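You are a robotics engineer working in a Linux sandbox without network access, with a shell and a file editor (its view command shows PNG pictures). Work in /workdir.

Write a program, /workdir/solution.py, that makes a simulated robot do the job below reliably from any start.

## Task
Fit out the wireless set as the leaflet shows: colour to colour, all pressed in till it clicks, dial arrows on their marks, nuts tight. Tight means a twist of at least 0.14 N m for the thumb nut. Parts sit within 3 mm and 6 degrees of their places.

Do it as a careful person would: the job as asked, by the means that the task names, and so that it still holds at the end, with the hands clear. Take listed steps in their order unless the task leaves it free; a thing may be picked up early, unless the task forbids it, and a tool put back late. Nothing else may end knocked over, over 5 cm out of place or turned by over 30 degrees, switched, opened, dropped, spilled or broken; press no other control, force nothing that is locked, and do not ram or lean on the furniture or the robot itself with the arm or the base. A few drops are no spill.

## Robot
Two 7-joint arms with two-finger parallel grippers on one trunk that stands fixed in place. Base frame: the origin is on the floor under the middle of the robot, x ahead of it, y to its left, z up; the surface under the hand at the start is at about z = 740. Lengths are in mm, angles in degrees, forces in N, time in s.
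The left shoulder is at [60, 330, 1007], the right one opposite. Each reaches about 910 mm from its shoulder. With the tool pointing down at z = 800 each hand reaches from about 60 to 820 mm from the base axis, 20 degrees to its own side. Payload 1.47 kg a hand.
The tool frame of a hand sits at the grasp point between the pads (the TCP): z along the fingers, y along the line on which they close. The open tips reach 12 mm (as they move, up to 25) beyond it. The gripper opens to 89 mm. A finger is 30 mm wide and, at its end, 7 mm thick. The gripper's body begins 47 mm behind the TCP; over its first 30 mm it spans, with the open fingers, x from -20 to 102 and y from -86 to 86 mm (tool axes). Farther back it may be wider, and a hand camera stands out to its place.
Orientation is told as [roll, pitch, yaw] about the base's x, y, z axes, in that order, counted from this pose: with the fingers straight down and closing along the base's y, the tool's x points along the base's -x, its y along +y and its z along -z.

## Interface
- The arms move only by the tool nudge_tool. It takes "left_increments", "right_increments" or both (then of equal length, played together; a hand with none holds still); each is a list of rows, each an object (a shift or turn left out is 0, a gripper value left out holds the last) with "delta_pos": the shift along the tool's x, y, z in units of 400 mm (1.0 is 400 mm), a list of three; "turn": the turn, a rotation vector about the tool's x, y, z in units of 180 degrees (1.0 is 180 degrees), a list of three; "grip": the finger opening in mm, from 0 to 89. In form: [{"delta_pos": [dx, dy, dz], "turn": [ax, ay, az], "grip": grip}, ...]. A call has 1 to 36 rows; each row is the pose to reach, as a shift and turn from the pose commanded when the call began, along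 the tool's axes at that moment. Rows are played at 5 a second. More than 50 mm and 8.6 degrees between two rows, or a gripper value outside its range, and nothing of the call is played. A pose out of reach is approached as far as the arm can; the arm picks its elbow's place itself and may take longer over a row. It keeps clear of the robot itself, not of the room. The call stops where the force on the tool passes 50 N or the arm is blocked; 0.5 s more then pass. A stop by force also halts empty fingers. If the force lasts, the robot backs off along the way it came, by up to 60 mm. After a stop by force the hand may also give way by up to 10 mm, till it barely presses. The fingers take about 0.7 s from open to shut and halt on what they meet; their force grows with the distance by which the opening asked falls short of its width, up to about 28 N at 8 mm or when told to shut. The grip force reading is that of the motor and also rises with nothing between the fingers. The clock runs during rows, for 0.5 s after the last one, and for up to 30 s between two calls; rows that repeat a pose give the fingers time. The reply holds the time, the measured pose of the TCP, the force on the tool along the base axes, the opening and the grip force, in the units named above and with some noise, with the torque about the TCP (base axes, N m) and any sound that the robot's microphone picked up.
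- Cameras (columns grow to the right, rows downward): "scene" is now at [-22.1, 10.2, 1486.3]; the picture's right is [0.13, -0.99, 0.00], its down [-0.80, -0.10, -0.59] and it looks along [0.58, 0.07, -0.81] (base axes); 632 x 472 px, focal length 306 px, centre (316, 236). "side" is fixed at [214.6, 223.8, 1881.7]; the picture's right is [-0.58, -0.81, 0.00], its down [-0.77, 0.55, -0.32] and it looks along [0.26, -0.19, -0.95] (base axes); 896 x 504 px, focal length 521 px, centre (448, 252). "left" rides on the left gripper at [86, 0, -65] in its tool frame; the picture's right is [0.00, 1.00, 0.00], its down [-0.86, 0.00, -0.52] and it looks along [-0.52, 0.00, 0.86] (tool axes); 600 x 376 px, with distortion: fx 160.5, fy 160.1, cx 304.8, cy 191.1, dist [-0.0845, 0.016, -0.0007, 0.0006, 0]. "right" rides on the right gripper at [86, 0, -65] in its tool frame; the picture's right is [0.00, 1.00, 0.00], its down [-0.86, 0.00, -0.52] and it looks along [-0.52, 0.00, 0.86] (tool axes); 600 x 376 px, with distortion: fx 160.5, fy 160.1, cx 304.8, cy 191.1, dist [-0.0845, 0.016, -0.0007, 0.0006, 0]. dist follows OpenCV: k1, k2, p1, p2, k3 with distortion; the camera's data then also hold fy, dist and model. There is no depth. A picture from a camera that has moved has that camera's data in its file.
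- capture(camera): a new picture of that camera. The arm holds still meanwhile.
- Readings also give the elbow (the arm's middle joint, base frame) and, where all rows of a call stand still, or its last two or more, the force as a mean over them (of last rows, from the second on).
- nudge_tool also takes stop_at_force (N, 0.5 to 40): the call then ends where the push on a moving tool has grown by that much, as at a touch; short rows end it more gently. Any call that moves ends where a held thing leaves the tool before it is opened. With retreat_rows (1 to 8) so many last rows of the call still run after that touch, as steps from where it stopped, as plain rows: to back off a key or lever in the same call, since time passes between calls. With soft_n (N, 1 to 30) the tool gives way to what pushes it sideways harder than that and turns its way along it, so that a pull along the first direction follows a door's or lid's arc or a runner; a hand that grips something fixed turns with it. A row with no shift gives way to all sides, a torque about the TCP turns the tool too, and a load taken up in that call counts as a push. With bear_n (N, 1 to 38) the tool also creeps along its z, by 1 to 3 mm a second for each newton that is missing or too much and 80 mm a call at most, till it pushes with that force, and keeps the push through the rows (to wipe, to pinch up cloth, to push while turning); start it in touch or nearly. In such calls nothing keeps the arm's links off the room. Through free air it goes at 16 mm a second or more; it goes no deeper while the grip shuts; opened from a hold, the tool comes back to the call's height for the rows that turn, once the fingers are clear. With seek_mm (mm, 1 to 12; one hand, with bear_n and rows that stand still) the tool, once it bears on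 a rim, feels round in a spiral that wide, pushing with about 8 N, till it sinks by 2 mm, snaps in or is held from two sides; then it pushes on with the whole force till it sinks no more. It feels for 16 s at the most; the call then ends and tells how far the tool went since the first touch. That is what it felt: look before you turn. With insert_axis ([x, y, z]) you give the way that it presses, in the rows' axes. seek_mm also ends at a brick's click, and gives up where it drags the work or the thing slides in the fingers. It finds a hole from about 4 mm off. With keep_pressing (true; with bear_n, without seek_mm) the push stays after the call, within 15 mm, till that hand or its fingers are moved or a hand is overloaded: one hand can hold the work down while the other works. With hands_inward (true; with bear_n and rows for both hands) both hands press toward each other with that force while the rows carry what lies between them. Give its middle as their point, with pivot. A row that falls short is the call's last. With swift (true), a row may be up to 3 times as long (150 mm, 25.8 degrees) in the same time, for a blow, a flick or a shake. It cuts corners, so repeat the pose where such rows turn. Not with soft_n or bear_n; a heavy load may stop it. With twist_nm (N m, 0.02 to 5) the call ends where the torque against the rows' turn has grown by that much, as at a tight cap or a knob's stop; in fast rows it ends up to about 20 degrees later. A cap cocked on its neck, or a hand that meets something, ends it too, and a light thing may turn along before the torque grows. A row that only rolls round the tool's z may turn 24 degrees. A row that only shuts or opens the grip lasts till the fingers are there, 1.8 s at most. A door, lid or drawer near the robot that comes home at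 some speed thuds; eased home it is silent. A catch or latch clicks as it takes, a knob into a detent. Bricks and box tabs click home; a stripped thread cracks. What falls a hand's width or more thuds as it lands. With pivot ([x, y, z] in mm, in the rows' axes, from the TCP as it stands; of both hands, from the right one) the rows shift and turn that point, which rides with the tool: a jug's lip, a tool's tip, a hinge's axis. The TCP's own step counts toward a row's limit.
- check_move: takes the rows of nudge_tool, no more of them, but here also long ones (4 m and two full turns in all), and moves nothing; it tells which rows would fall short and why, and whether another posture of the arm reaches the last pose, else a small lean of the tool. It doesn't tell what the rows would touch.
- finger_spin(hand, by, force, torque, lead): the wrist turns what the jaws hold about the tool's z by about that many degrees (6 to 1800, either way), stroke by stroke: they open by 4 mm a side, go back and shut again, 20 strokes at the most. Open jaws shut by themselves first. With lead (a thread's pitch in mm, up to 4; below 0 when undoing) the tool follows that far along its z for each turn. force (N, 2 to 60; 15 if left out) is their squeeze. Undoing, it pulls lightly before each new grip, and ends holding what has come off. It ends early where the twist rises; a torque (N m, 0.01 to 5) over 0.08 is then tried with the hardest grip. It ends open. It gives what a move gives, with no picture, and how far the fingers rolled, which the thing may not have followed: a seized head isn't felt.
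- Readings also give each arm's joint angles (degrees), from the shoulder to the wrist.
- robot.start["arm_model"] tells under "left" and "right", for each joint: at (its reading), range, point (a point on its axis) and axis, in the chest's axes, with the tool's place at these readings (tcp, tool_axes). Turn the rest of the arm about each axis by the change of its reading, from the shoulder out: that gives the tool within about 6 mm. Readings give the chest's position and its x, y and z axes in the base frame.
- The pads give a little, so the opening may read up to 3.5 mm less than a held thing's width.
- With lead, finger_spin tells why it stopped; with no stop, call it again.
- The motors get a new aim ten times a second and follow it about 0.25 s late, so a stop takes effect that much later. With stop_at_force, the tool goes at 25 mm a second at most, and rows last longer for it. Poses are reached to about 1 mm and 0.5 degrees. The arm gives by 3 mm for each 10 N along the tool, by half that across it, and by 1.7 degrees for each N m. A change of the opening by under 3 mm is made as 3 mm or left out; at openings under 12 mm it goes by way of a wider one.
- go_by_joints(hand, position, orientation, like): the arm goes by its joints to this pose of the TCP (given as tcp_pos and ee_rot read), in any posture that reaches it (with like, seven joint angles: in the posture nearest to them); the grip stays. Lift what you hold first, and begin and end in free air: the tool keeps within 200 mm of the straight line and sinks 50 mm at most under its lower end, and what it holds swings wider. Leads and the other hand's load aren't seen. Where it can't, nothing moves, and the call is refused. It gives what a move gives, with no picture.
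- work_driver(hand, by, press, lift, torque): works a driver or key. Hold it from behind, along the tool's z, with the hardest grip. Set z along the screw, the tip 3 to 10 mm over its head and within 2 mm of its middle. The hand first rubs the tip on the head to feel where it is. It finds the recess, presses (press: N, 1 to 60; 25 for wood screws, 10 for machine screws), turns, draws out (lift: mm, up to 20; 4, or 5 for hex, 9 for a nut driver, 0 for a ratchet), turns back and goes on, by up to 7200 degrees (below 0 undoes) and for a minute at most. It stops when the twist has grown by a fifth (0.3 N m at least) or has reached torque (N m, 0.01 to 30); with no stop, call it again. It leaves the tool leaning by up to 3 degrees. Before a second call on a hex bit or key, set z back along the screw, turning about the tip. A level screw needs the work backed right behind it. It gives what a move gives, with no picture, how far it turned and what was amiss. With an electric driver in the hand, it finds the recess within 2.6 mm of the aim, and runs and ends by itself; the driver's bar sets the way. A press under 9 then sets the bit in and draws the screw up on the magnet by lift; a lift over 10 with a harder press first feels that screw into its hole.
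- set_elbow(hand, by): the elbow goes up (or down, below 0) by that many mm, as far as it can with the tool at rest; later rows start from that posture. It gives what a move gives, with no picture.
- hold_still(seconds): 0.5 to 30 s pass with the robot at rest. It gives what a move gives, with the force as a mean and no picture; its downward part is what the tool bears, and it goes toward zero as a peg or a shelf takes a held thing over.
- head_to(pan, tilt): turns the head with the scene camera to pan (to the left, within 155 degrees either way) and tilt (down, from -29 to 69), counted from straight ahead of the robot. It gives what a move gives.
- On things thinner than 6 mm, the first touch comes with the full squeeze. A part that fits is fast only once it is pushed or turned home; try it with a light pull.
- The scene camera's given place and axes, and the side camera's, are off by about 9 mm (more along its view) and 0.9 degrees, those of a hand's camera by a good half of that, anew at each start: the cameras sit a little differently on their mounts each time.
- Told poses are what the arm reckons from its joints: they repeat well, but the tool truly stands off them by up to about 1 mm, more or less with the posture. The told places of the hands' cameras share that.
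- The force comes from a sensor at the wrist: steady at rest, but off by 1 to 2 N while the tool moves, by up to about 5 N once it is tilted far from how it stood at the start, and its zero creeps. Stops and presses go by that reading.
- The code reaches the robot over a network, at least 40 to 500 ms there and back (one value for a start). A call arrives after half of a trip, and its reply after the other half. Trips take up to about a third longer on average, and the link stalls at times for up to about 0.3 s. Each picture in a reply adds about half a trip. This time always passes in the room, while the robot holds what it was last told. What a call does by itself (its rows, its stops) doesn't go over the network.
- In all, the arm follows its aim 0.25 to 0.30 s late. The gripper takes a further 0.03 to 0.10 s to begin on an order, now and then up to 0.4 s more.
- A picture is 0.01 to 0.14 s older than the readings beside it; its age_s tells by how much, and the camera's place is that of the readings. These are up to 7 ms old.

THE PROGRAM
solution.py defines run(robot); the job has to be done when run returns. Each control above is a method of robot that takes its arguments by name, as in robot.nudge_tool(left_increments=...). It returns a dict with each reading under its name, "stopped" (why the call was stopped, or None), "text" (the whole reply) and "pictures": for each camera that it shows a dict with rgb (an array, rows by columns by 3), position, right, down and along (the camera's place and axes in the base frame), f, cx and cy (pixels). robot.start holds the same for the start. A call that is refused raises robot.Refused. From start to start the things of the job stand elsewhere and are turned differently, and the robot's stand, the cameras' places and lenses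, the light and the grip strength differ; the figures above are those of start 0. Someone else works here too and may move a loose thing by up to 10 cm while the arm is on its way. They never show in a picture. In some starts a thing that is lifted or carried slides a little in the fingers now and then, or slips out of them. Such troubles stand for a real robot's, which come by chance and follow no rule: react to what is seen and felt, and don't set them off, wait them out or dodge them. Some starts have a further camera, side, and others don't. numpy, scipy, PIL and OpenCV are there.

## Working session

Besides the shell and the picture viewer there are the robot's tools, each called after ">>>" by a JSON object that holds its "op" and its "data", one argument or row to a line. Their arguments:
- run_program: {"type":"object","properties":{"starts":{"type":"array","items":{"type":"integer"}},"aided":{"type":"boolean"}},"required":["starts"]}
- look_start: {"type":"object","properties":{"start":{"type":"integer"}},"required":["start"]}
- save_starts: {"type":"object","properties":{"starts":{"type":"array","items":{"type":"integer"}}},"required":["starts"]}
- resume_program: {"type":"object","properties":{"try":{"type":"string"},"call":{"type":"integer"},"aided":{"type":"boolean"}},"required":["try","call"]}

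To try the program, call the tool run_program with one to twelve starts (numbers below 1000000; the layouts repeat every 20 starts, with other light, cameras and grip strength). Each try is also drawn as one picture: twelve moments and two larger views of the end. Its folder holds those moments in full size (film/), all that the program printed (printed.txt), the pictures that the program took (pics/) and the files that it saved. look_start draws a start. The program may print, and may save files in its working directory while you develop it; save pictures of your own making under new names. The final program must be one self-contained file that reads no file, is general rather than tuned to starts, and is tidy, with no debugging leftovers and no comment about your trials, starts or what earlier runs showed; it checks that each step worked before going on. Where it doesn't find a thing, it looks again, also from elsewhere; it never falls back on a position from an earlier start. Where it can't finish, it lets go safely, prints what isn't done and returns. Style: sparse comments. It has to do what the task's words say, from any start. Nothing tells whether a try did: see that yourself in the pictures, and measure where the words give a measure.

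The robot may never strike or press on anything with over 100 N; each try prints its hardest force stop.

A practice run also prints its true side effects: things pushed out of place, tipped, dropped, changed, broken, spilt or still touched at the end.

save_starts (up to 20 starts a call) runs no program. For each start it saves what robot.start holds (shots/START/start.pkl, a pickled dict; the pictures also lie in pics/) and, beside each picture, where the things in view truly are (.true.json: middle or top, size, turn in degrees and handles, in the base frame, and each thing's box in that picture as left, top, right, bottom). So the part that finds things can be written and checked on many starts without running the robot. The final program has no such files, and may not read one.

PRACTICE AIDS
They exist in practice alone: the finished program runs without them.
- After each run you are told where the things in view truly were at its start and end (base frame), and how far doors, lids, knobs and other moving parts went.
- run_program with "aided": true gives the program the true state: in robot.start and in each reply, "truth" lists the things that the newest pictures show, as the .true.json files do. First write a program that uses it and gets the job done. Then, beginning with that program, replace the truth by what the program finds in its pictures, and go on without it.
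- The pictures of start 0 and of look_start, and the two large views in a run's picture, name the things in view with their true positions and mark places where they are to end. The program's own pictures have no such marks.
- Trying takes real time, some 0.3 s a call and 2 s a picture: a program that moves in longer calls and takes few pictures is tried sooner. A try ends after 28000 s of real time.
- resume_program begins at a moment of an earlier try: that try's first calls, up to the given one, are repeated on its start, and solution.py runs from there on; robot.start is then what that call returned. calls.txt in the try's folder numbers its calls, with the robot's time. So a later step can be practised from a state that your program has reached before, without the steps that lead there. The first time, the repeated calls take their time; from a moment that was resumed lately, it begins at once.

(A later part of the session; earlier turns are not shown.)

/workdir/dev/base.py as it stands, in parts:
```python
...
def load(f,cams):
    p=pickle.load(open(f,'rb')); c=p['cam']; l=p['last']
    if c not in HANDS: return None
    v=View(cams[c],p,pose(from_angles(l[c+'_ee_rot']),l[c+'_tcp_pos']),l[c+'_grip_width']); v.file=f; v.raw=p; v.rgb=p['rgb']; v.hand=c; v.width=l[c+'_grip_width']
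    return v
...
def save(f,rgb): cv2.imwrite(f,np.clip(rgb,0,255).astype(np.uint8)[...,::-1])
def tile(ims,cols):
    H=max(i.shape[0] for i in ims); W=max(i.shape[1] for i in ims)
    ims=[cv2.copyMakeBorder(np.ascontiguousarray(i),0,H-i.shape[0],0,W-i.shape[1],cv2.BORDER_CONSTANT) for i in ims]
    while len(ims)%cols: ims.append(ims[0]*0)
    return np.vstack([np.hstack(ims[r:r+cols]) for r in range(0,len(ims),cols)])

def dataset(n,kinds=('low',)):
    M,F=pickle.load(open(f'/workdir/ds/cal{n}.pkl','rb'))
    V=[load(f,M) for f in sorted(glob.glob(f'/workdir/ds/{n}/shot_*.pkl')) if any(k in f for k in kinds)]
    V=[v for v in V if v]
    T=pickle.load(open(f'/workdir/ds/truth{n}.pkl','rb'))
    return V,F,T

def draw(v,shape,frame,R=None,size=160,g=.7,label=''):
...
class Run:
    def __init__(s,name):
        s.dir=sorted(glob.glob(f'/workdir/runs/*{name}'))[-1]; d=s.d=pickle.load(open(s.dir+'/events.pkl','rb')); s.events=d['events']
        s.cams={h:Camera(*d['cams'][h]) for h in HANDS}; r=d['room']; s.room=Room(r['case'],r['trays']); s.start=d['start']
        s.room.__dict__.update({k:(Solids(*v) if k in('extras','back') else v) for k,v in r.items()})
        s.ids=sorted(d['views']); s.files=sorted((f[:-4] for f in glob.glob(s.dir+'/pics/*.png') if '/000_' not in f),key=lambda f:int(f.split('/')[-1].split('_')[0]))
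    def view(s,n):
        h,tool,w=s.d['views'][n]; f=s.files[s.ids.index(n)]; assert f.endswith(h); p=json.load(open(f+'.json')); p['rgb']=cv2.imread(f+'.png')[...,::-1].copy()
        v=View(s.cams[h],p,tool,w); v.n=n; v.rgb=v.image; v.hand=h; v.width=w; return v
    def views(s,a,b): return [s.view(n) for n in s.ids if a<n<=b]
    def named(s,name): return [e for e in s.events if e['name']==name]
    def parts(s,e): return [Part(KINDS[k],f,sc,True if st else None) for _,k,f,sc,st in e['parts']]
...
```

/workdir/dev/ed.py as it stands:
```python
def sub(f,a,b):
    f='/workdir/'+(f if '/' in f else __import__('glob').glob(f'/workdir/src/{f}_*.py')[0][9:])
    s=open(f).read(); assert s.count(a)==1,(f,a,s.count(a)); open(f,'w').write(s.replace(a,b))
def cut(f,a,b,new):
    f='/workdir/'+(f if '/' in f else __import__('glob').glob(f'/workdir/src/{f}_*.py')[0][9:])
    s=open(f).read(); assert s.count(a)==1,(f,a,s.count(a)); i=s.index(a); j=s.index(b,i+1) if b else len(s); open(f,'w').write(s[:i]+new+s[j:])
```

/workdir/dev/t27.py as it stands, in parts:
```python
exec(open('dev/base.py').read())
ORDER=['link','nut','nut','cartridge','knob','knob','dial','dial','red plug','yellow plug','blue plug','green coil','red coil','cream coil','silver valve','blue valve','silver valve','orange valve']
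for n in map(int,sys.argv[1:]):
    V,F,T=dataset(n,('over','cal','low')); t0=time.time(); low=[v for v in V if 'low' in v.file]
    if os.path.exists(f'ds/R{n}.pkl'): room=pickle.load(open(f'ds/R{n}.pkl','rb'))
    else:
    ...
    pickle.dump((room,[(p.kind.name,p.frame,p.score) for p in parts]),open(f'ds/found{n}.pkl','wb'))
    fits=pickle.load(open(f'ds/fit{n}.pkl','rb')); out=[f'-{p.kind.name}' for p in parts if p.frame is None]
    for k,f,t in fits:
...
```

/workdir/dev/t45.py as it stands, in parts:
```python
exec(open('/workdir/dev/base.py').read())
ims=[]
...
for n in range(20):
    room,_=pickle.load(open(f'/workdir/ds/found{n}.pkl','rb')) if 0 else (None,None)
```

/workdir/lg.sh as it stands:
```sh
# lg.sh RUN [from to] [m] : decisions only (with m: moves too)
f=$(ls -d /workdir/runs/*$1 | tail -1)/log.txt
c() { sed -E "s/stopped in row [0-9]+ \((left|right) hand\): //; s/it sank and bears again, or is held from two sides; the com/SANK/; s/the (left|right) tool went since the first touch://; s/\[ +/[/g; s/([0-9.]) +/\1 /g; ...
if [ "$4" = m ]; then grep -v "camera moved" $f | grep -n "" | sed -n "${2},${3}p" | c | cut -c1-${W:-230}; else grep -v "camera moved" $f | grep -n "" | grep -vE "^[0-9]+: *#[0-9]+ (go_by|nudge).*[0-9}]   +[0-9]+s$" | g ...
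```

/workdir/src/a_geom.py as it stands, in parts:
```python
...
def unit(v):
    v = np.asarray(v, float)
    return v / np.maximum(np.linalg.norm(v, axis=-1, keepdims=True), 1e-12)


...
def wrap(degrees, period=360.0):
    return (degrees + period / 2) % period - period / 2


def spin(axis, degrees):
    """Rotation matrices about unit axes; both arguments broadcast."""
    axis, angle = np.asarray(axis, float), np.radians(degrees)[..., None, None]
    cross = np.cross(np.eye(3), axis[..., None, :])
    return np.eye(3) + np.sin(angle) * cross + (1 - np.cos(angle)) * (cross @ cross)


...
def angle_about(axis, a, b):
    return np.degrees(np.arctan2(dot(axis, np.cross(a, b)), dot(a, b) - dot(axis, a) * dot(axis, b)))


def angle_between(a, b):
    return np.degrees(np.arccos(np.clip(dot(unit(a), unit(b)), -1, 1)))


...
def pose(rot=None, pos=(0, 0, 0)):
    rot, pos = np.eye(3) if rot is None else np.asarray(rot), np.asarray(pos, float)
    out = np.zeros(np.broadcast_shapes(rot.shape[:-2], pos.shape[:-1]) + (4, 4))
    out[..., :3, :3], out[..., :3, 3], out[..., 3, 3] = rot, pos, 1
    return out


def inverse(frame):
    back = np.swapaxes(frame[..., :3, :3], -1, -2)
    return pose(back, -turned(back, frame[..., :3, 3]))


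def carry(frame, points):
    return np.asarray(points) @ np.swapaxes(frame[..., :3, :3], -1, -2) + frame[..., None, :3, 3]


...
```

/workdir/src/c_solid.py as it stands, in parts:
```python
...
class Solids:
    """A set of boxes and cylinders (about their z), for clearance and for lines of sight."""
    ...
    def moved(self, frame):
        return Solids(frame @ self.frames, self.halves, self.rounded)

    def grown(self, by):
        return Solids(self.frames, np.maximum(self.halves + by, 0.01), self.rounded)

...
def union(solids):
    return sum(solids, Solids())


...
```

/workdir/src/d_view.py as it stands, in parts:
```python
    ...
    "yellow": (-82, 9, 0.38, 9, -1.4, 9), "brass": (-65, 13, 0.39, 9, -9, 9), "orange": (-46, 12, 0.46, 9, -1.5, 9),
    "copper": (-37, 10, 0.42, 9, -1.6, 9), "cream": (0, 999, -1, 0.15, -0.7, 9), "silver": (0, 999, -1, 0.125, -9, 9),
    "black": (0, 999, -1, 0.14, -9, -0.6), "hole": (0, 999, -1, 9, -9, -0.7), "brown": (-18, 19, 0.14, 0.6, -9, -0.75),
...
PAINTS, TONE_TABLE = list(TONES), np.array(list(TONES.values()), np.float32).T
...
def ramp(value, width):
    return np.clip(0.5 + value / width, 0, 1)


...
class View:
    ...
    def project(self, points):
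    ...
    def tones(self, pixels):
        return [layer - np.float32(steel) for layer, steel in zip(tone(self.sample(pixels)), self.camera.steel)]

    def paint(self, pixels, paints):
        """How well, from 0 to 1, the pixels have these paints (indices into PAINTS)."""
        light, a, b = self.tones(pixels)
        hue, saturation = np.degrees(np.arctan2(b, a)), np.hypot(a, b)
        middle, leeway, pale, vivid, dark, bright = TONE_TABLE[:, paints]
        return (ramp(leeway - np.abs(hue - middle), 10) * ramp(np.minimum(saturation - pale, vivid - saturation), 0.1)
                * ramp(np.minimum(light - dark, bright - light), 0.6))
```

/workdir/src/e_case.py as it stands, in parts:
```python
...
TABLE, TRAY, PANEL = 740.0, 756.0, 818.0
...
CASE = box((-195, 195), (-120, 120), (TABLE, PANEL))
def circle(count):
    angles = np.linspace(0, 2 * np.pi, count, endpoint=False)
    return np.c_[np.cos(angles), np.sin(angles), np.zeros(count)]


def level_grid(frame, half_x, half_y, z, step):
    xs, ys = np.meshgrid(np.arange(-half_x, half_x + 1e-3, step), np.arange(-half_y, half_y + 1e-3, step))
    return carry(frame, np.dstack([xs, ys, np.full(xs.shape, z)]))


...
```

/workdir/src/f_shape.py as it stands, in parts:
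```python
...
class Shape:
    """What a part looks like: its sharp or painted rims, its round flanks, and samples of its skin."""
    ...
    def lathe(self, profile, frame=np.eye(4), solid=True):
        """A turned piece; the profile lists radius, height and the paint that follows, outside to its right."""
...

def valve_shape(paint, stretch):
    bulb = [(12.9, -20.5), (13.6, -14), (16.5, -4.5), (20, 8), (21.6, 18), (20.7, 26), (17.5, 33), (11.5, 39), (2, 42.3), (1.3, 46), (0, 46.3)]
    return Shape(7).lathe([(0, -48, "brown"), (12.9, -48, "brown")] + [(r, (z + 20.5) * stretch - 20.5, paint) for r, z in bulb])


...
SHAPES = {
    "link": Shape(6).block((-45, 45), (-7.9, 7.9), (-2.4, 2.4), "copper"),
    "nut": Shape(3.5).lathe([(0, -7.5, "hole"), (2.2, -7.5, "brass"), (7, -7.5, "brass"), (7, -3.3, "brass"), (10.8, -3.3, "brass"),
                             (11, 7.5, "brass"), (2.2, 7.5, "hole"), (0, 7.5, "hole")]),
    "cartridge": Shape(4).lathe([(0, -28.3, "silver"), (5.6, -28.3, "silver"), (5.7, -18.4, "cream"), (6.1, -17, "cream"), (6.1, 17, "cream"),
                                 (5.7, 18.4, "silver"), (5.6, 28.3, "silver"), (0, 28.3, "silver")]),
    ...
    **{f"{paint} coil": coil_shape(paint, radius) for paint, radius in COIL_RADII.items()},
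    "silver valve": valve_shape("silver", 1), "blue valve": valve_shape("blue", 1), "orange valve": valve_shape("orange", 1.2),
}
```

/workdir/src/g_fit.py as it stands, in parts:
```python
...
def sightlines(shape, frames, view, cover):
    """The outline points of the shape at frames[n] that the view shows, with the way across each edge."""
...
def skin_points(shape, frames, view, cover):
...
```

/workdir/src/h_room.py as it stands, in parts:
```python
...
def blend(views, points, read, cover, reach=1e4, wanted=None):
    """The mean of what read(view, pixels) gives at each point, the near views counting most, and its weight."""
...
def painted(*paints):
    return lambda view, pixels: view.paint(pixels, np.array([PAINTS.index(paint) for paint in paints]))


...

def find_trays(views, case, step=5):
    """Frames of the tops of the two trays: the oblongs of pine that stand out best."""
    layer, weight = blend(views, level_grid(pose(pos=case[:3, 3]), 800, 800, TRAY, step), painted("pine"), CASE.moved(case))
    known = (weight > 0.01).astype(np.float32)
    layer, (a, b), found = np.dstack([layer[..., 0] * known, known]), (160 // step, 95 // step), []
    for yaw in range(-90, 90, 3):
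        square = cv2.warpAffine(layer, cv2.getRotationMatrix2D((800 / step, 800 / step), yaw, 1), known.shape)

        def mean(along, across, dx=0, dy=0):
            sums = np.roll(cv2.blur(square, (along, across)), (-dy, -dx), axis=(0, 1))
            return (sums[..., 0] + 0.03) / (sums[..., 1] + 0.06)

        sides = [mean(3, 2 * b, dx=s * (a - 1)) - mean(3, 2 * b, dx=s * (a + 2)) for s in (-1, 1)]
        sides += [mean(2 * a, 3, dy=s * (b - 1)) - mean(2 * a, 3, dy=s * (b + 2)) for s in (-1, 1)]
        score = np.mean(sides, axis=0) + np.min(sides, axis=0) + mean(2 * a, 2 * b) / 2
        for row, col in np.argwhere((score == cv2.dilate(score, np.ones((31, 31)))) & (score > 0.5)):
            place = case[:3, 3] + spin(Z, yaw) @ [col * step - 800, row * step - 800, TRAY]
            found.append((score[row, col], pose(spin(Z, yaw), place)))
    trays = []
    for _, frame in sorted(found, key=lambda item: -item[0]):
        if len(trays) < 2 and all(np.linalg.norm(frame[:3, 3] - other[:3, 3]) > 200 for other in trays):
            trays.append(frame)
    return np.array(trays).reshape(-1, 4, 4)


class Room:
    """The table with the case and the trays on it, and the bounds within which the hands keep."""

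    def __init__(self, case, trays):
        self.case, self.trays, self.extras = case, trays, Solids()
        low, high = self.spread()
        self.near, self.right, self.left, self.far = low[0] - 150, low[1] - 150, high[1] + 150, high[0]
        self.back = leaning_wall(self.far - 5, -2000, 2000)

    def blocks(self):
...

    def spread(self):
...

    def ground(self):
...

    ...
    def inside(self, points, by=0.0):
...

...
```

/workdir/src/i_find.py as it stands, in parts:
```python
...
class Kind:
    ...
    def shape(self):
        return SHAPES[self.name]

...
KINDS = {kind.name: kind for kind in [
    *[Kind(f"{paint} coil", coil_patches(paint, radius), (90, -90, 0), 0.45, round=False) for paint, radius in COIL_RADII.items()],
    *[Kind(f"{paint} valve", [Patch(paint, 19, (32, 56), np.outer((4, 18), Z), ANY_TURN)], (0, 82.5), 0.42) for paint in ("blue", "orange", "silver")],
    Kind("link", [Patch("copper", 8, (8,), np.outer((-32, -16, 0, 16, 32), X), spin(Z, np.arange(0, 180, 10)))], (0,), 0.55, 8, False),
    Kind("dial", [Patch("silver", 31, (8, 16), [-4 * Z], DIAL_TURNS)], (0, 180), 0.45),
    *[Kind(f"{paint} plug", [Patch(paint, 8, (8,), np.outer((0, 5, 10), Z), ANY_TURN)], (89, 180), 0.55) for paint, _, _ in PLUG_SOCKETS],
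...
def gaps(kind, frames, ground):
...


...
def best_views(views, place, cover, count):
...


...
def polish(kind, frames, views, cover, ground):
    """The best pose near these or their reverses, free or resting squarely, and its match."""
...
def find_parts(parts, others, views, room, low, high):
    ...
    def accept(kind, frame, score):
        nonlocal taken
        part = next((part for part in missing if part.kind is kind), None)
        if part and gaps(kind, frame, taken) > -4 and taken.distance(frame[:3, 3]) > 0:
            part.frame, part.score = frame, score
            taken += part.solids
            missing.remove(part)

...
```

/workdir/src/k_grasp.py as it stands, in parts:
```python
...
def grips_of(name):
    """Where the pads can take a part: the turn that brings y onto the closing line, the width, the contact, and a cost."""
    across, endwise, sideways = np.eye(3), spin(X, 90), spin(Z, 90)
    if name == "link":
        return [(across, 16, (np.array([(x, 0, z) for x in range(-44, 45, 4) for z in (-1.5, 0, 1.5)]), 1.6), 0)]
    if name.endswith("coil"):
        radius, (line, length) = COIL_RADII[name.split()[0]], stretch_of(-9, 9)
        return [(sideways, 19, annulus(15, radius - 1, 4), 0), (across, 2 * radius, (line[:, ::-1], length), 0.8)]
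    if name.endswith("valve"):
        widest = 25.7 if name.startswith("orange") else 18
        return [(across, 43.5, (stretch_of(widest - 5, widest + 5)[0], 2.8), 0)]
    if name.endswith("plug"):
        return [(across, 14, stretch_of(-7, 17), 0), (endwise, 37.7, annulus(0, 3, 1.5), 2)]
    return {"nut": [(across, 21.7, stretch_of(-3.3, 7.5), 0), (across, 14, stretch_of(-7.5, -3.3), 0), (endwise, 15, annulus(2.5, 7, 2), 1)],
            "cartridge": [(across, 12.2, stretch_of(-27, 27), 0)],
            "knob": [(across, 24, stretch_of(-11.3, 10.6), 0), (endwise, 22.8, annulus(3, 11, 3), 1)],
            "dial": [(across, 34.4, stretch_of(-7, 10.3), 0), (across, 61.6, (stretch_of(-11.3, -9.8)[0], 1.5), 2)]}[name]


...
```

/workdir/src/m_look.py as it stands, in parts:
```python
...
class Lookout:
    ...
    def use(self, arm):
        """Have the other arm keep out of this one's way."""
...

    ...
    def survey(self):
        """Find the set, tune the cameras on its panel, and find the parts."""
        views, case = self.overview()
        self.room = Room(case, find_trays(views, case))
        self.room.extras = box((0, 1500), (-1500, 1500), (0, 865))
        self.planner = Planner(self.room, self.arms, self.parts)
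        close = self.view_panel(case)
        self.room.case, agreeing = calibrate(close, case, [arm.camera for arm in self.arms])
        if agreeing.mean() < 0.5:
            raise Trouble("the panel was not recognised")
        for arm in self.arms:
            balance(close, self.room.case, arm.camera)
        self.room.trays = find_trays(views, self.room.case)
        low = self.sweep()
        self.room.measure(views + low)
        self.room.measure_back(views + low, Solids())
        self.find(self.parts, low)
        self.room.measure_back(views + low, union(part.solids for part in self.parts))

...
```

View /tmp/a.png

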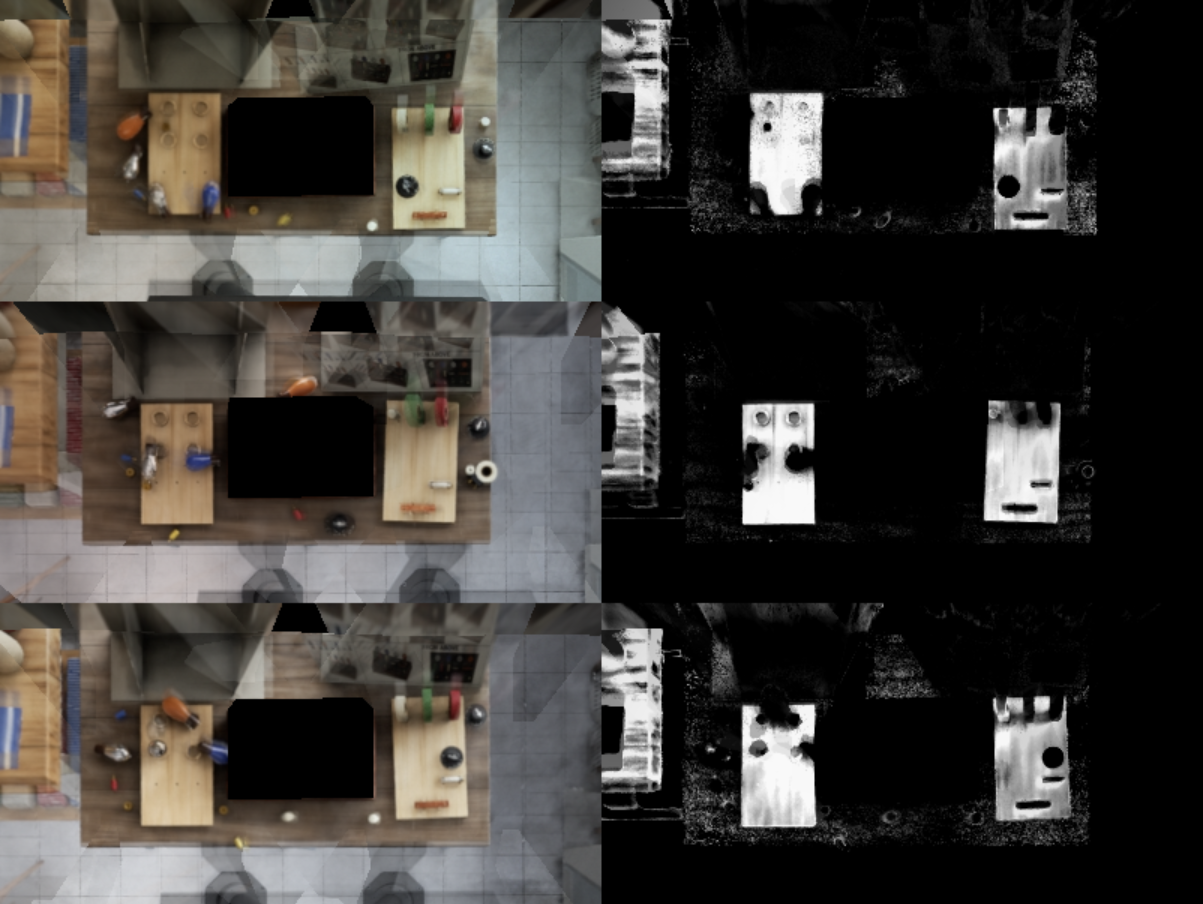

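```bash
cd /workdir && python - <<'E'
exec(open('dev/ed.py').read())
cut('h','def find_trays','class Room','''def find_tray(views, case, end, step=5):
    """The frame of the top of the tray beyond this end of the case: the oblong of pale pine that stands out best."""
    def pale(view, pixels):
        return (painted("pine")(view, pixels) + ramp(view.tones(pixels)[0] + 0.4, 1.0)) / 2

    middle, (a, b), best = case @ pose(spin(Z, 90), [340 * end, 0, TRAY]), (160 // step, 95 // step), (-9, None)
    for yaw in range(-21, 22, 3):
        frame = middle @ pose(spin(Z, yaw))
        layer, weight = blend(views, level_grid(frame, 300, 220, 0, step), pale, CASE.moved(case))
        layer = np.dstack([layer[..., 0], np.ones(weight.shape, np.float32)]) * (weight[..., None] > 0.01)

        def mean(along, across, dx=0, dy=0):
            sums = np.roll(cv2.blur(layer, (along, across)), (-dy, -dx), axis=(0, 1))[b + 4:-b - 4, a + 4:-a - 4]
            return (sums[..., 0] + 0.03) / (sums[..., 1] + 0.06)

        sides = [mean(3, 2 * b, dx=s * (a - 1)) - mean(3, 2 * b, dx=s * (a + 2)) for s in (-1, 1)]
        sides += [mean(2 * a, 3, dy=s * (b - 1)) - mean(2 * a, 3, dy=s * (b + 2)) for s in (-1, 1)]
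        score = np.mean(sides, axis=0) + np.min(sides, axis=0) / 2 + mean(2 * a, 2 * b) / 2
        row, col = np.unravel_index(score.argmax(), score.shape)
        if score.max() > best[0]:
            best = score.max(), frame @ pose(pos=[(col + a + 4) * step - 300, (row + b + 4) * step - 220, 0])
    return best[1]


''')
sub('h','''    def __init__(self, case, trays):
        self.case, self.trays, self.extras = case, trays, Solids()
        low, high = self.spread()
        self.near, self.right, self.left, self.far = low[0] - 150, low[1] - 150, high[1] + 150, high[0]
''','''    def __init__(self, case, trays=()):
        self.case, self.trays, self.extras = case, trays, Solids()
        low, high = self.spread()
        self.near, self.right, self.left, self.far = low[0] - 150, low[1] - 400, high[1] + 400, high[0]
''')
sub('m','Room(case, find_trays(views, case))','Room(case)')
sub('m','self.room.trays = find_trays(views, self.room.case)','self.room.trays = np.array([find_tray(views, self.room.case, end) for end in (-1, 1)])')
E
cat > dev/t42.py <<'E'
exec(open('dev/base.py').read())
def rep(name,V,case,ref):
    t=time.time(); T=[find_tray(V,case,e) for e in (-1,1)]; out=[]
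    for f in T:
        r=min(ref,key=lambda r:np.linalg.norm(r[:3,3]-f[:3,3])); out.append((round(np.linalg.norm(r[:3,3]-f[:3,3])),round(wrap(angle_about(Z,r[:3,0],f[:3,0]),180)),carry(inverse(case),[f[:3,3]])[0,:2].round().astype(int).tolist()))
    print(name,out,'%.1f'%(time.time()-t),end=' | ')
for n in range(20):
    V,F,T=dataset(n,('over',)); rep(n,V[:4],F,pickle.load(open(f'ds/R{n}.pkl','rb')).trays)
for name in '201 203 204 205 208 209 211 215 216'.split():
    R=Run(name); rep(name,[R.view(n) for n in R.ids[:4]],R.room.case,R.room.trays)
E
python dev/t42.py
```

```text
0 [(3, 0, [-305, -60]), (5, 0, [355, -50])] 1.2 | 1 [(0, 0, [-330, -30]), (0, 0, [330, -30])] 1.1 | 2 [(1, 0, [-319, -108]), (1, 0, [339, -35])] 1.1 | 3 [(2, 0, [-346, -15]), (1, -1, [313, -44])] 1.2 | 4 [(4, 0, [-330, -35]), (4, 1, [321, -26])] 1.2 | 5 [(0, 0, [-330, -30]), (1, -1, [326, -21])] 1.1 | 6 [(1, 1, [-363, -41]), (2, 1, [331, -16])] 1.1 | 7 [(1, 0, [-330, -30]), (3, -2, [323, -39])] 1.1 | 8 [(1, 1, [-310, -5]), (1, 0, [340, -50])] 1.1 | 9 [(2, 1, [-324, -24]), (2, -1, [335, -5])] 1.2 | 10 [(1, 0, [-330, -30]), (2, 1, [335, -35])] 1.0 | 11 [(3, -1, [-340, -35]), (2, 2, [364, -39])] 1.0 | 12 [(0, 0, [-330, -30]), (0, 0, [315, -20])] 1.0 | 13 [(3, 1, [-359, 12]), (3, -1, [350, -62])] 1.2 | 14 [(2, 0, [-335, -35]), (4, 0, [310, -30])] 1.1 | 15 [(1, 0, [-330, -30]), (2, -1, [319, -24])] 1.2 | 16 [(0, 0, [-330, -30]), (2, 1, [346, -10])] 1.1 | 17 [(4, 1, [-330, -30]), (4, -1, [322, -28])] 1.2 | 18 [(0, 0, [-330, -30]), (3, 2, [336, -20])] 1.1 | 19 [(1, -2, [-316, -21]), (2, 0, [332, -60])] 1.2 | 201 [(4, 0, [-330, -35]), (1, 0, [330, -30])] 1.2 | 203 [(1, 0, [-346, -15]), (1, -1, [313, -44])] 1.1 | 204 [(1, 0, [-330, -30]), (2, 1, [326, -26])] 1.2 | 205 [(1, 0, [-330, -30]), (1, -1, [326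, -21])] 1.2 | 208 [(1, 1, [-310, -5]), (651, 1, [340, -50])] 1.3 | 209 [(3, -2, [-325, -25]), (3, -1, [335, -5])] 1.2 | 211 [(2, -1, [-340, -35]), (1, -1, [362, -40])] 1.1 | 215 [(0, 0, [-330, -30]), (1, -1, [319, -24])] 1.1 | 216 [(0, 0, [-330, -30]), (3, 1, [346, -15])] 1.2 | 
```

```bash
cd /workdir && cat > dev/t46.py <<'E'
exec(open('dev/base.py').read())
import matplotlib; matplotlib.use('Agg')
E
python -c "import matplotlib" 2>&1; cat > dev/t46.py <<'E'
exec(open('dev/base.py').read())
rows=[];bg=[]
def add(tag,kind,f,V,cover):
    for v in best_views(V,f[:3,3],cover,4):
        _,px,pa,w=skin_points(SHAPES[kind],f[None],v,cover); px=px[pa==PAINTS.index('cream')]
        if len(px)<4: continue
        t=np.array(v.tones(px)).T
        _,_,_,p,st,i,o=sightlines(SHAPES[kind],f[None],v,cover); p=(p+unit(st)*3)[(o==0)]
        if len(p)<4: continue
        rows.append(t[::max(1,len(t)//8)]); t=np.array(v.tones(p)).T; bg.append(t[::max(1,len(t)//8)])
for n in range(20):
    V,F,T=dataset(n); room,found=pickle.load(open(f'ds/found{n}.pkl','rb')); cover=room.blocks().grown(-1)
    for k,f,t in pickle.load(open(f'ds/fit{n}.pkl','rb')):
        if k in('knob','cream coil'): add(n,k,f,V,cover)
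R=Run('215'); e=R.named('inspect')[3]; n0=len(rows); add(215,'knob',e['args'][0][2],R.views(e['n0'],e['n1']),Solids())
im=np.full((620,1240,3),255,np.uint8)
def plot(P,col,r=1):
    for l,a,b in P:
        warm=a*.6-b*.8; cross=a*.8+b*.6
        cv2.circle(im,(int(150+warm*900),int(200-l*200)),r,col,-1); cv2.circle(im,(int(770+warm*900),int(310-cross*1500)),r,col,-1)
plot(np.concatenate(bg[:n0]),(200,120,0)); plot(np.concatenate(rows[:n0]),(0,0,255)); plot(np.concatenate(bg[n0:]),(255,0,0),3); plot(np.concatenate(rows[n0:]),(0,160,0),3)
for x in (0,.1,.2,.3,.4):
    for o in (150,770): cv2.line(im,(int(o+x*900),0),(int(o+x*900),620),(180,180,180))
for l in (.5,0,-.5,-1,-1.5): cv2.line(im,(0,int(200-l*200)),(600,int(200-l*200)),(180,180,180))
save('/tmp/a.png',im)
E
python dev/t46.py
```

```text
Traceback (most recent call last):
  File "<string>", line 1, in <module>
    import matplotlib
ModuleNotFoundError: No module named 'matplotlib'
```

View /tmp/a.png

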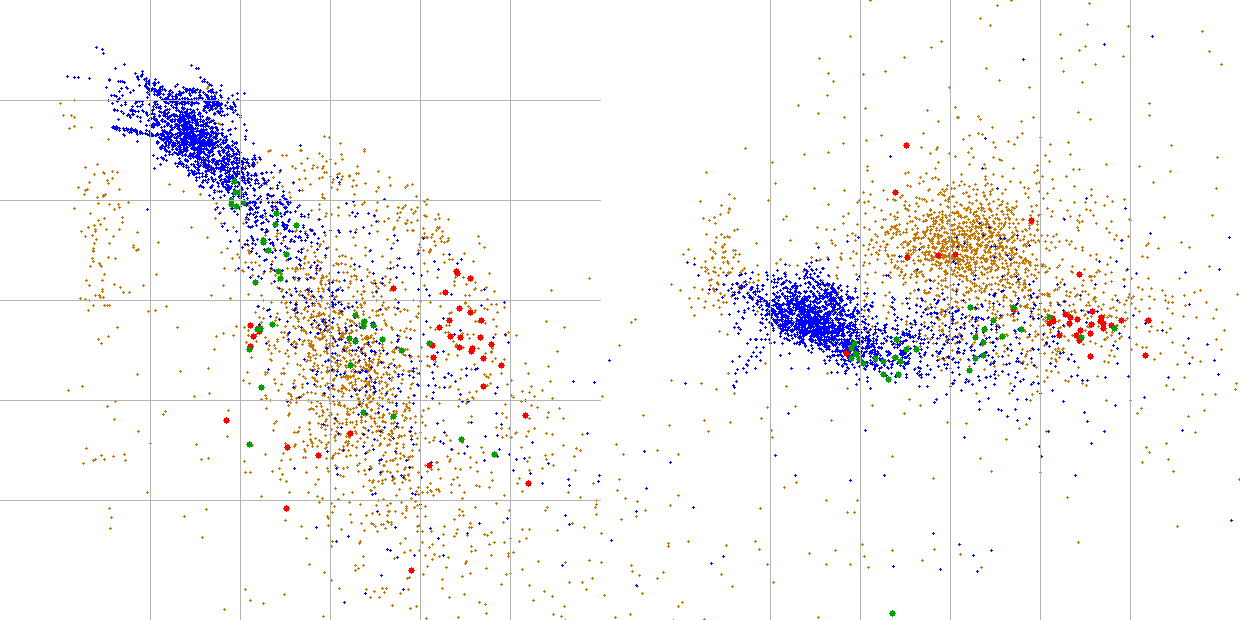

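```bash
cd /workdir && python - <<'E'
exec(open('dev/ed.py').read())
sub('d','"cream": (0, 999, -1, 0.15, -0.7, 9)','"cream": (0, 999, -1, 0.15, -0.85, 9)')
sub('d','''TONE_TABLE[:, paints]
''','''TONE_TABLE[:, paints]
        tint = 0.22 * np.clip(-light, 0, 0.7) * ramp(0.012 - 0.8 * a - 0.6 * b, 0.03)  # wood colours cream in the shade
        vivid = vivid + tint * (paints == PAINTS.index("cream"))
''')
sub('i','if part and gaps(kind, frame, taken) > -4','if part and room.inside(frame[:3, 3], 4) and gaps(kind, frame, taken) > -4')
E
cat > dev/t47.py <<'E'
exec(open('dev/base.py').read())
R=Run('215'); e=R.named('inspect')[3]; V=R.views(e['n0'],e['n1'])[:3]; P=R.parts(e); cov=union(p.solids for p in P if p.kind.name!='knob')+R.room.blocks()
print(polish(KINDS['knob'],e['args'][0][2][None],V,cov.grown(-.7),R.room.ground()))
ims=[]
for name,k in (('204',1),('211',3),('211',-1),('204',-1)):
    R=Run(name); e=R.named('inspect')[k]; f=e['after'][0][2].copy(); kind=e['after'][0][1]
    t=[t for t in e['truth'] if 'valve' in t['name']][0]
    if kind=='silver valve': f[:2,3]=t['centre'][:2]
    print(name,kind,f[:3,3],t['centre'])
    for v in R.views(e['n0'],e['n1'])[:3]: ims.append(draw(v,SHAPES[kind],f,58,330))
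save('/tmp/a.png',tile(ims,4))
E
python dev/t47.py
```

```text
(array([[  0.03,   1.  ,   0.  , 692.15],
       [ -1.  ,   0.03,   0.  , -73.71],
       [  0.  ,  -0.  ,   1.  , 767.3 ],
       [  0.  ,   0.  ,   0.  ,   1.  ]]), np.float64(0.6040478374575762))
204 silver valve [610. 668. 788.] [610.0, 668.0, 786.0]
211 silver valve [643. 691. 788.] [643.0, 691.0, 786.0]
211 silver valve [523. 718. 788.] [523.0, 718.0, 786.0]
204 blue valve [426.72 671.89 788.  ] [674.0, 263.0, 869.0]
```

View /tmp/a.png

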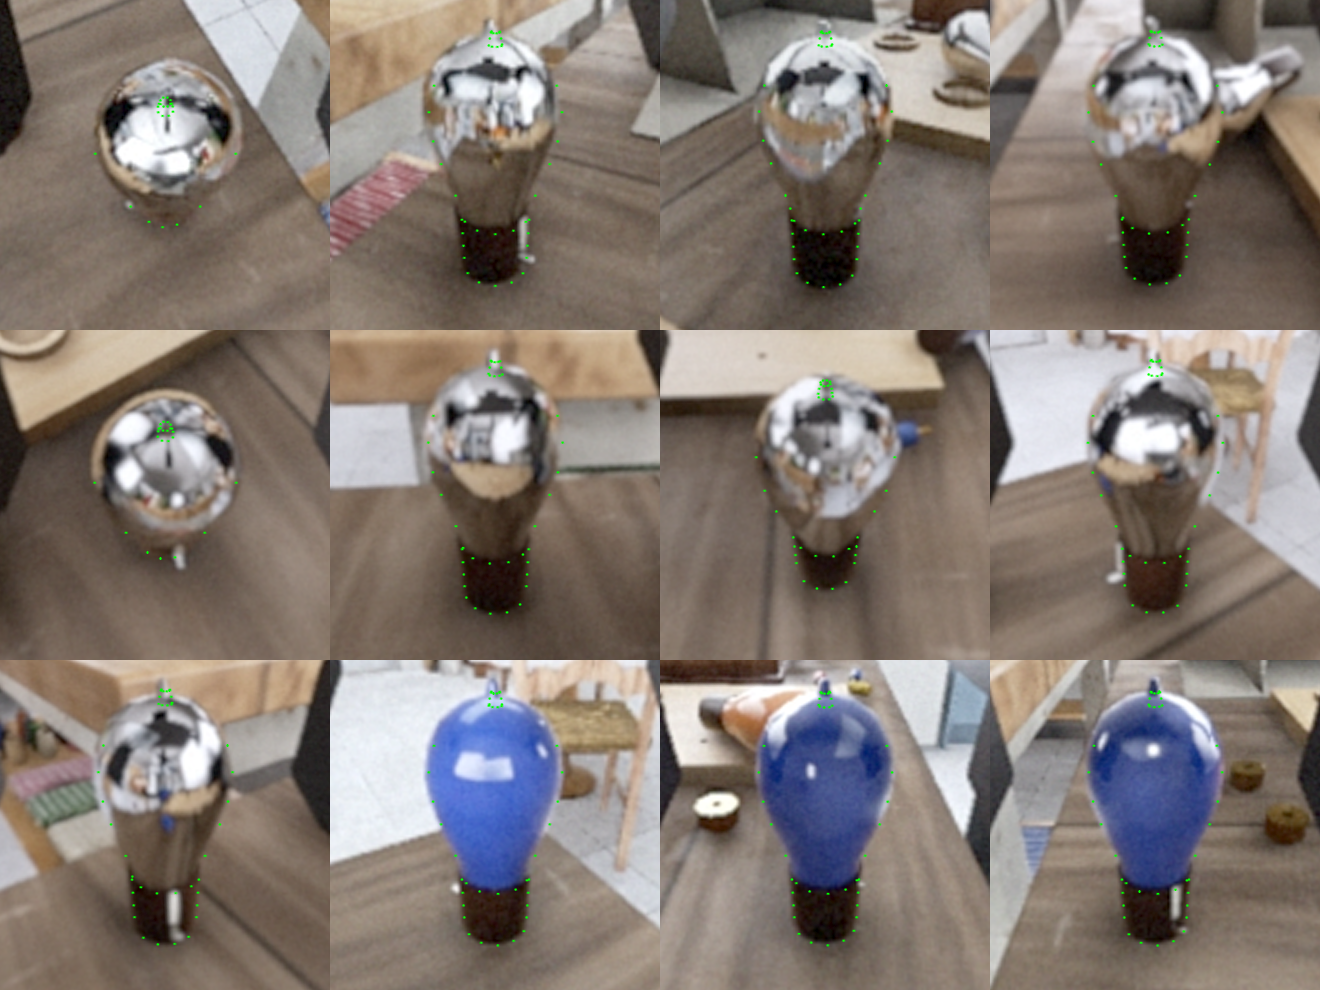

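```bash
cd /workdir && cat > dev/t48.py <<'E'
exec(open('dev/base.py').read())
for name,k,paint in (('204',-1,'blue'),('211',1,'orange')):
    R=Run(name); e=R.named('inspect')[k]; f=e['after'][0][2].copy(); V=R.views(e['n0'],e['n1'])
    # silhouettes by sub-pixel edges along both sides
    rows=[]; ims=[]
    for v in V:
        d=unit(f[:3,3]-v.eye); r=unit(np.cross(d,Z)); u=np.cross(r,d); s=8
        xs,ys=np.meshgrid(np.arange(-35,35,1/s),np.arange(70,-60,-1/s)); P=f[:3,3]+xs[...,None]*r+ys[...,None]*u
        im=cv2.remap(v.rgb,v.project(P).astype(np.float32),None,cv2.INTER_CUBIC)
        c=im.astype(np.float32); m=(c[...,2]-c[...,0]>45) if paint=='blue' else (c[...,0]-c[...,2]>65)
        m=ndimage.binary_fill_holes(ndimage.binary_closing(m,iterations=8)); L,n=ndimage.label(m); m=L==L[int(60*s),int(35*s)]
        def inside(Q):
            Q=Q-v.eye; Q=Q/(Q@d)[...,None]*np.linalg.norm(f[:3,3]-v.eye); return m[((70-Q@u)*s).astype(int).clip(0,m.shape[0]-1),((Q@r+35)*s).astype(int).clip(0,m.shape[1]-1)]
        zs=np.arange(-20,68,4); row=[]
        for z in zs:
            rr=np.arange(0,25,.1); ok=inside(f[:3,3]+z*Z+rr[:,None,None]*circle(72)); side=circle(72)@r
            a=[rr[np.argmin(ok[:,side*sg>0.1].all(axis=1))] for sg in (-1,1)]; row.append(np.mean(a))
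        print(paint,round(angle_between(d,-Z)),np.round(row,1)); ims.append(np.where((m^ndimage.binary_erosion(m))[...,None],255,im))
    save(f'/tmp/{paint}.png',tile(ims,4)[::2,::2])
print(zs)
save('/tmp/a.png',tile([cv2.imread(f'/tmp/{p}.png')[...,::-1] for p in ('blue','orange')],1))
E
python dev/t48.py
```

```text
blue 56 [10.6 11.6 12.6 13.9 15.4 16.7 18.  19.2 20.2 21.  21.4 21.  20.1 18.4 16.3 12.4  3.8  1.1  0.   0.   0.   0. ]
blue 56 [ 8.7  9.8 10.  10.6 12.7 14.1 15.4 16.9 18.3 19.2 19.7 19.7 17.5 14.8 13.6 10.   3.1  0.5  0.   0.   0.   0. ]
blue 56 [ 9.5 10.4 11.1 12.7 14.3 15.7 17.  18.  18.8 19.7 19.9 19.6 15.8 13.4 12.8  9.   2.7  0.   0.   0.   0.   0. ]
orange 22 [12.8 13.8 14.8 15.9 17.  17.9 18.8 19.2 19.8 19.9 20.1 20.4 20.6 20.8 20.9 20.5 18.7 16.6 14.2 11.1  7.8  4.4]
orange 57 [11.1 13.3 14.1 15.6 16.8 17.5 18.2 19.1 20.  20.2 20.5 20.4 20.6 18.8 17.2 13.6  8.6  8.1  7.6  3.4  0.   0. ]
orange 56 [12.2 13.2 14.2 15.4 16.4 17.2 18.2 19.1 20.  20.6 20.9 21.  21.  21.8 21.2 20.8 18.4 13.4  3.2  0.   0.   0. ]
[-20 -16 -12  -8  -4   0   4   8  12  16  20  24  28  32  36  40  44  48  52  56  60  64]
```

View /tmp/a.png

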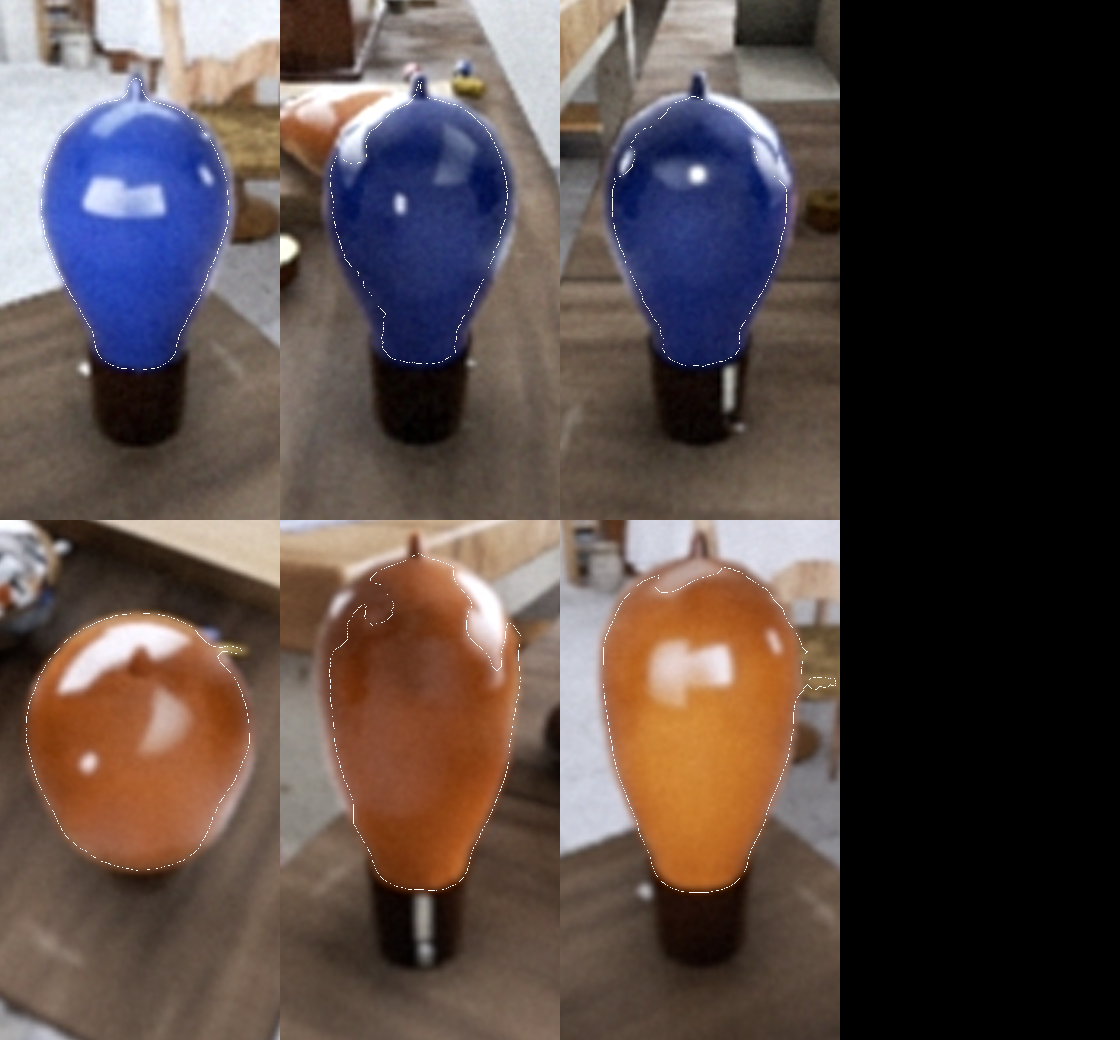

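```bash
cd /workdir && python - <<'E'
exec(open('dev/ed.py').read())
cut('f','def valve_shape','COIL_RADII','''def valve_shape(paint, extra):
    neck = [(12.2, -20.5), (13.1, -12), (17.2, 0), (20.7, 12)]
    dome = [(21.9, 20), (20.6, 28), (18.9, 32), (16.6, 36), (12.7, 40), (7, 43.3), (1.8, 45)]
    bulb = [(r, z + extra * (z + 20.5) / 40.5) for r, z in neck] + [(r, z + extra) for r, z in dome]
    shape = Shape(5).lathe([(0, -48, "brown"), (12.9, -48, "brown"), (12.9, -20.6, "brown")] + [(r, z, paint) for r, z in bulb])
    return shape.lathe([(1.7, 45 + extra, paint), (1.1, 52 + extra, paint)], solid=False)


''')
sub('f','''valve_shape("silver", 1), "blue valve": valve_shape("blue", 1), "orange valve": valve_shape("orange", 1.2)''','''valve_shape("silver", 0), "blue valve": valve_shape("blue", 0), "orange valve": valve_shape("orange", 12)''')
sub('k','25.7 if name.startswith("orange") else 18','31 if name.startswith("orange") else 20')
E
W=190 bash lg.sh 211 198 219 m; python dev/t47.py
```

```text
198:  #183 nudge l t=287 [721.1 133.8 925.5] [0. -15. 46.] F [0.1 -0.1 -0.4] g 43.1 1s
199:  > study_hold left <silver valve [723.1 135.9 896.5] z[0 0 100] x-180 s=0.39 | T-off [-0.1 0.1 -1.5] yaw=-80.0 tilt=1> False
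200:  < study_hold v184 left <silver valve [725.8 138.9 898.3] z[0 0 100] x-180 s=0.39 | T-off [-2.8 -2.9 -3.3] yaw=-80.0 tilt=1>
201:  > follow_case v184
202:  < follow_case [644.5 179.6 0. ] z[0 0 100] x-90
203:  #185 nudge l t=288 [717.5 129.8 914.8] [0. -15. 46.] F [0.2 -0.1 -0.4] g 43.1 1s
204:  #186 nudge l t=306 [716.5 128.4 911.7] [-1. -16. 47.] F [2.4 0.9 8. ] g 43.1 {bear_n: 30, seek_mm: 3}  [ [-1.5, -1.5, -1.2]] 31s
205:  #187 nudge l t=307 [714.9 129.5 915.7] [1. -14. 46.] F [0. 0.1 -0.5] g 43.1 2s
206:  > study_hold left <silver valve [719.2 134.5 888.4] z[2 0 100] x179 s=0.39 | T-off [-4.2 -3.5 -2.4] yaw=-80.0 tilt=5> True
207:  < study_hold v188 left <silver valve [719.3 134.4 889.3] z[2 0 100] x179 s=0.39 | T-off [-4.3 -3.4 -3.3] yaw=-80.0 tilt=5>
208:  > follow_case v188
209:  < follow_case [644.5 179.5 0. ] z[0 0 100] x-90
210:  #189 nudge l t=308 [717.8 129.4 913.1] [0. -15. 46.] F [0.1 -0.2 -0.3] g 43.1 2s
211:  #190 nudge l t=322 [715.2 121.5 911.6] [-1. -16. 47.] F [2.2 -2. 7.5] g 42.8 {bear_n: 30, seek_mm: 4}  [ [-3.2, -7.9, -0.3]] 22s
212:  #191 nudge l t=323 [715.2 132. 913.7] [1. -15. 46.] F [0.1 -0.4 -0.5] g 42.8 2s
213:  > study_hold left <silver valve [719.7 137.3 887.4] z[2 -1 100] x-179 s=0.39 | T-off [-4.7 -4.3 -2.4] yaw=-78.0 tilt=6> True
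214:  < study_hold v192 left <silver valve [719.5 136.9 887. ] z[2 -1 100] x-179 s=0.39 | T-off [-4.5 -3.9 -2. ] yaw=-78.0 tilt=6>
215:  > follow_case v192
216:  < follow_case [644.5 179.6 0. ] z[0 0 100] x-90
217:  #193 nudge l t=325 [718. 130.6 915. ] [0. -15. 46.] F [0.1 0. -0.2] g 42.8 2s
218:  #194 nudge l t=342 [718.7 135.6 909.1] [-0. -15. 48.] F [-1.1 -0.1 7.7] g 42.8 {bear_n: 30, seek_mm: 5}  [ [-0.1, 5.0, -1.9]] 33s
219:  #195 nudge l t=344 [717.5 131. 914.2] [0. -15. 47.] F [0.3 -0.1 -0.5] g 42.8 2s
(array([[  0.03,   1.  ,   0.  , 692.15],
       [ -1.  ,   0.03,   0.  , -73.71],
       [  0.  ,  -0.  ,   1.  , 767.3 ],
       [  0.  ,   0.  ,   0.  ,   1.  ]]), np.float64(0.6040478374575762))
204 silver valve [610. 668. 788.] [610.0, 668.0, 786.0]
211 silver valve [643. 691. 788.] [643.0, 691.0, 786.0]
211 silver valve [523. 718. 788.] [523.0, 718.0, 786.0]
204 blue valve [426.72 671.89 788.  ] [674.0, 263.0, 869.0]
```

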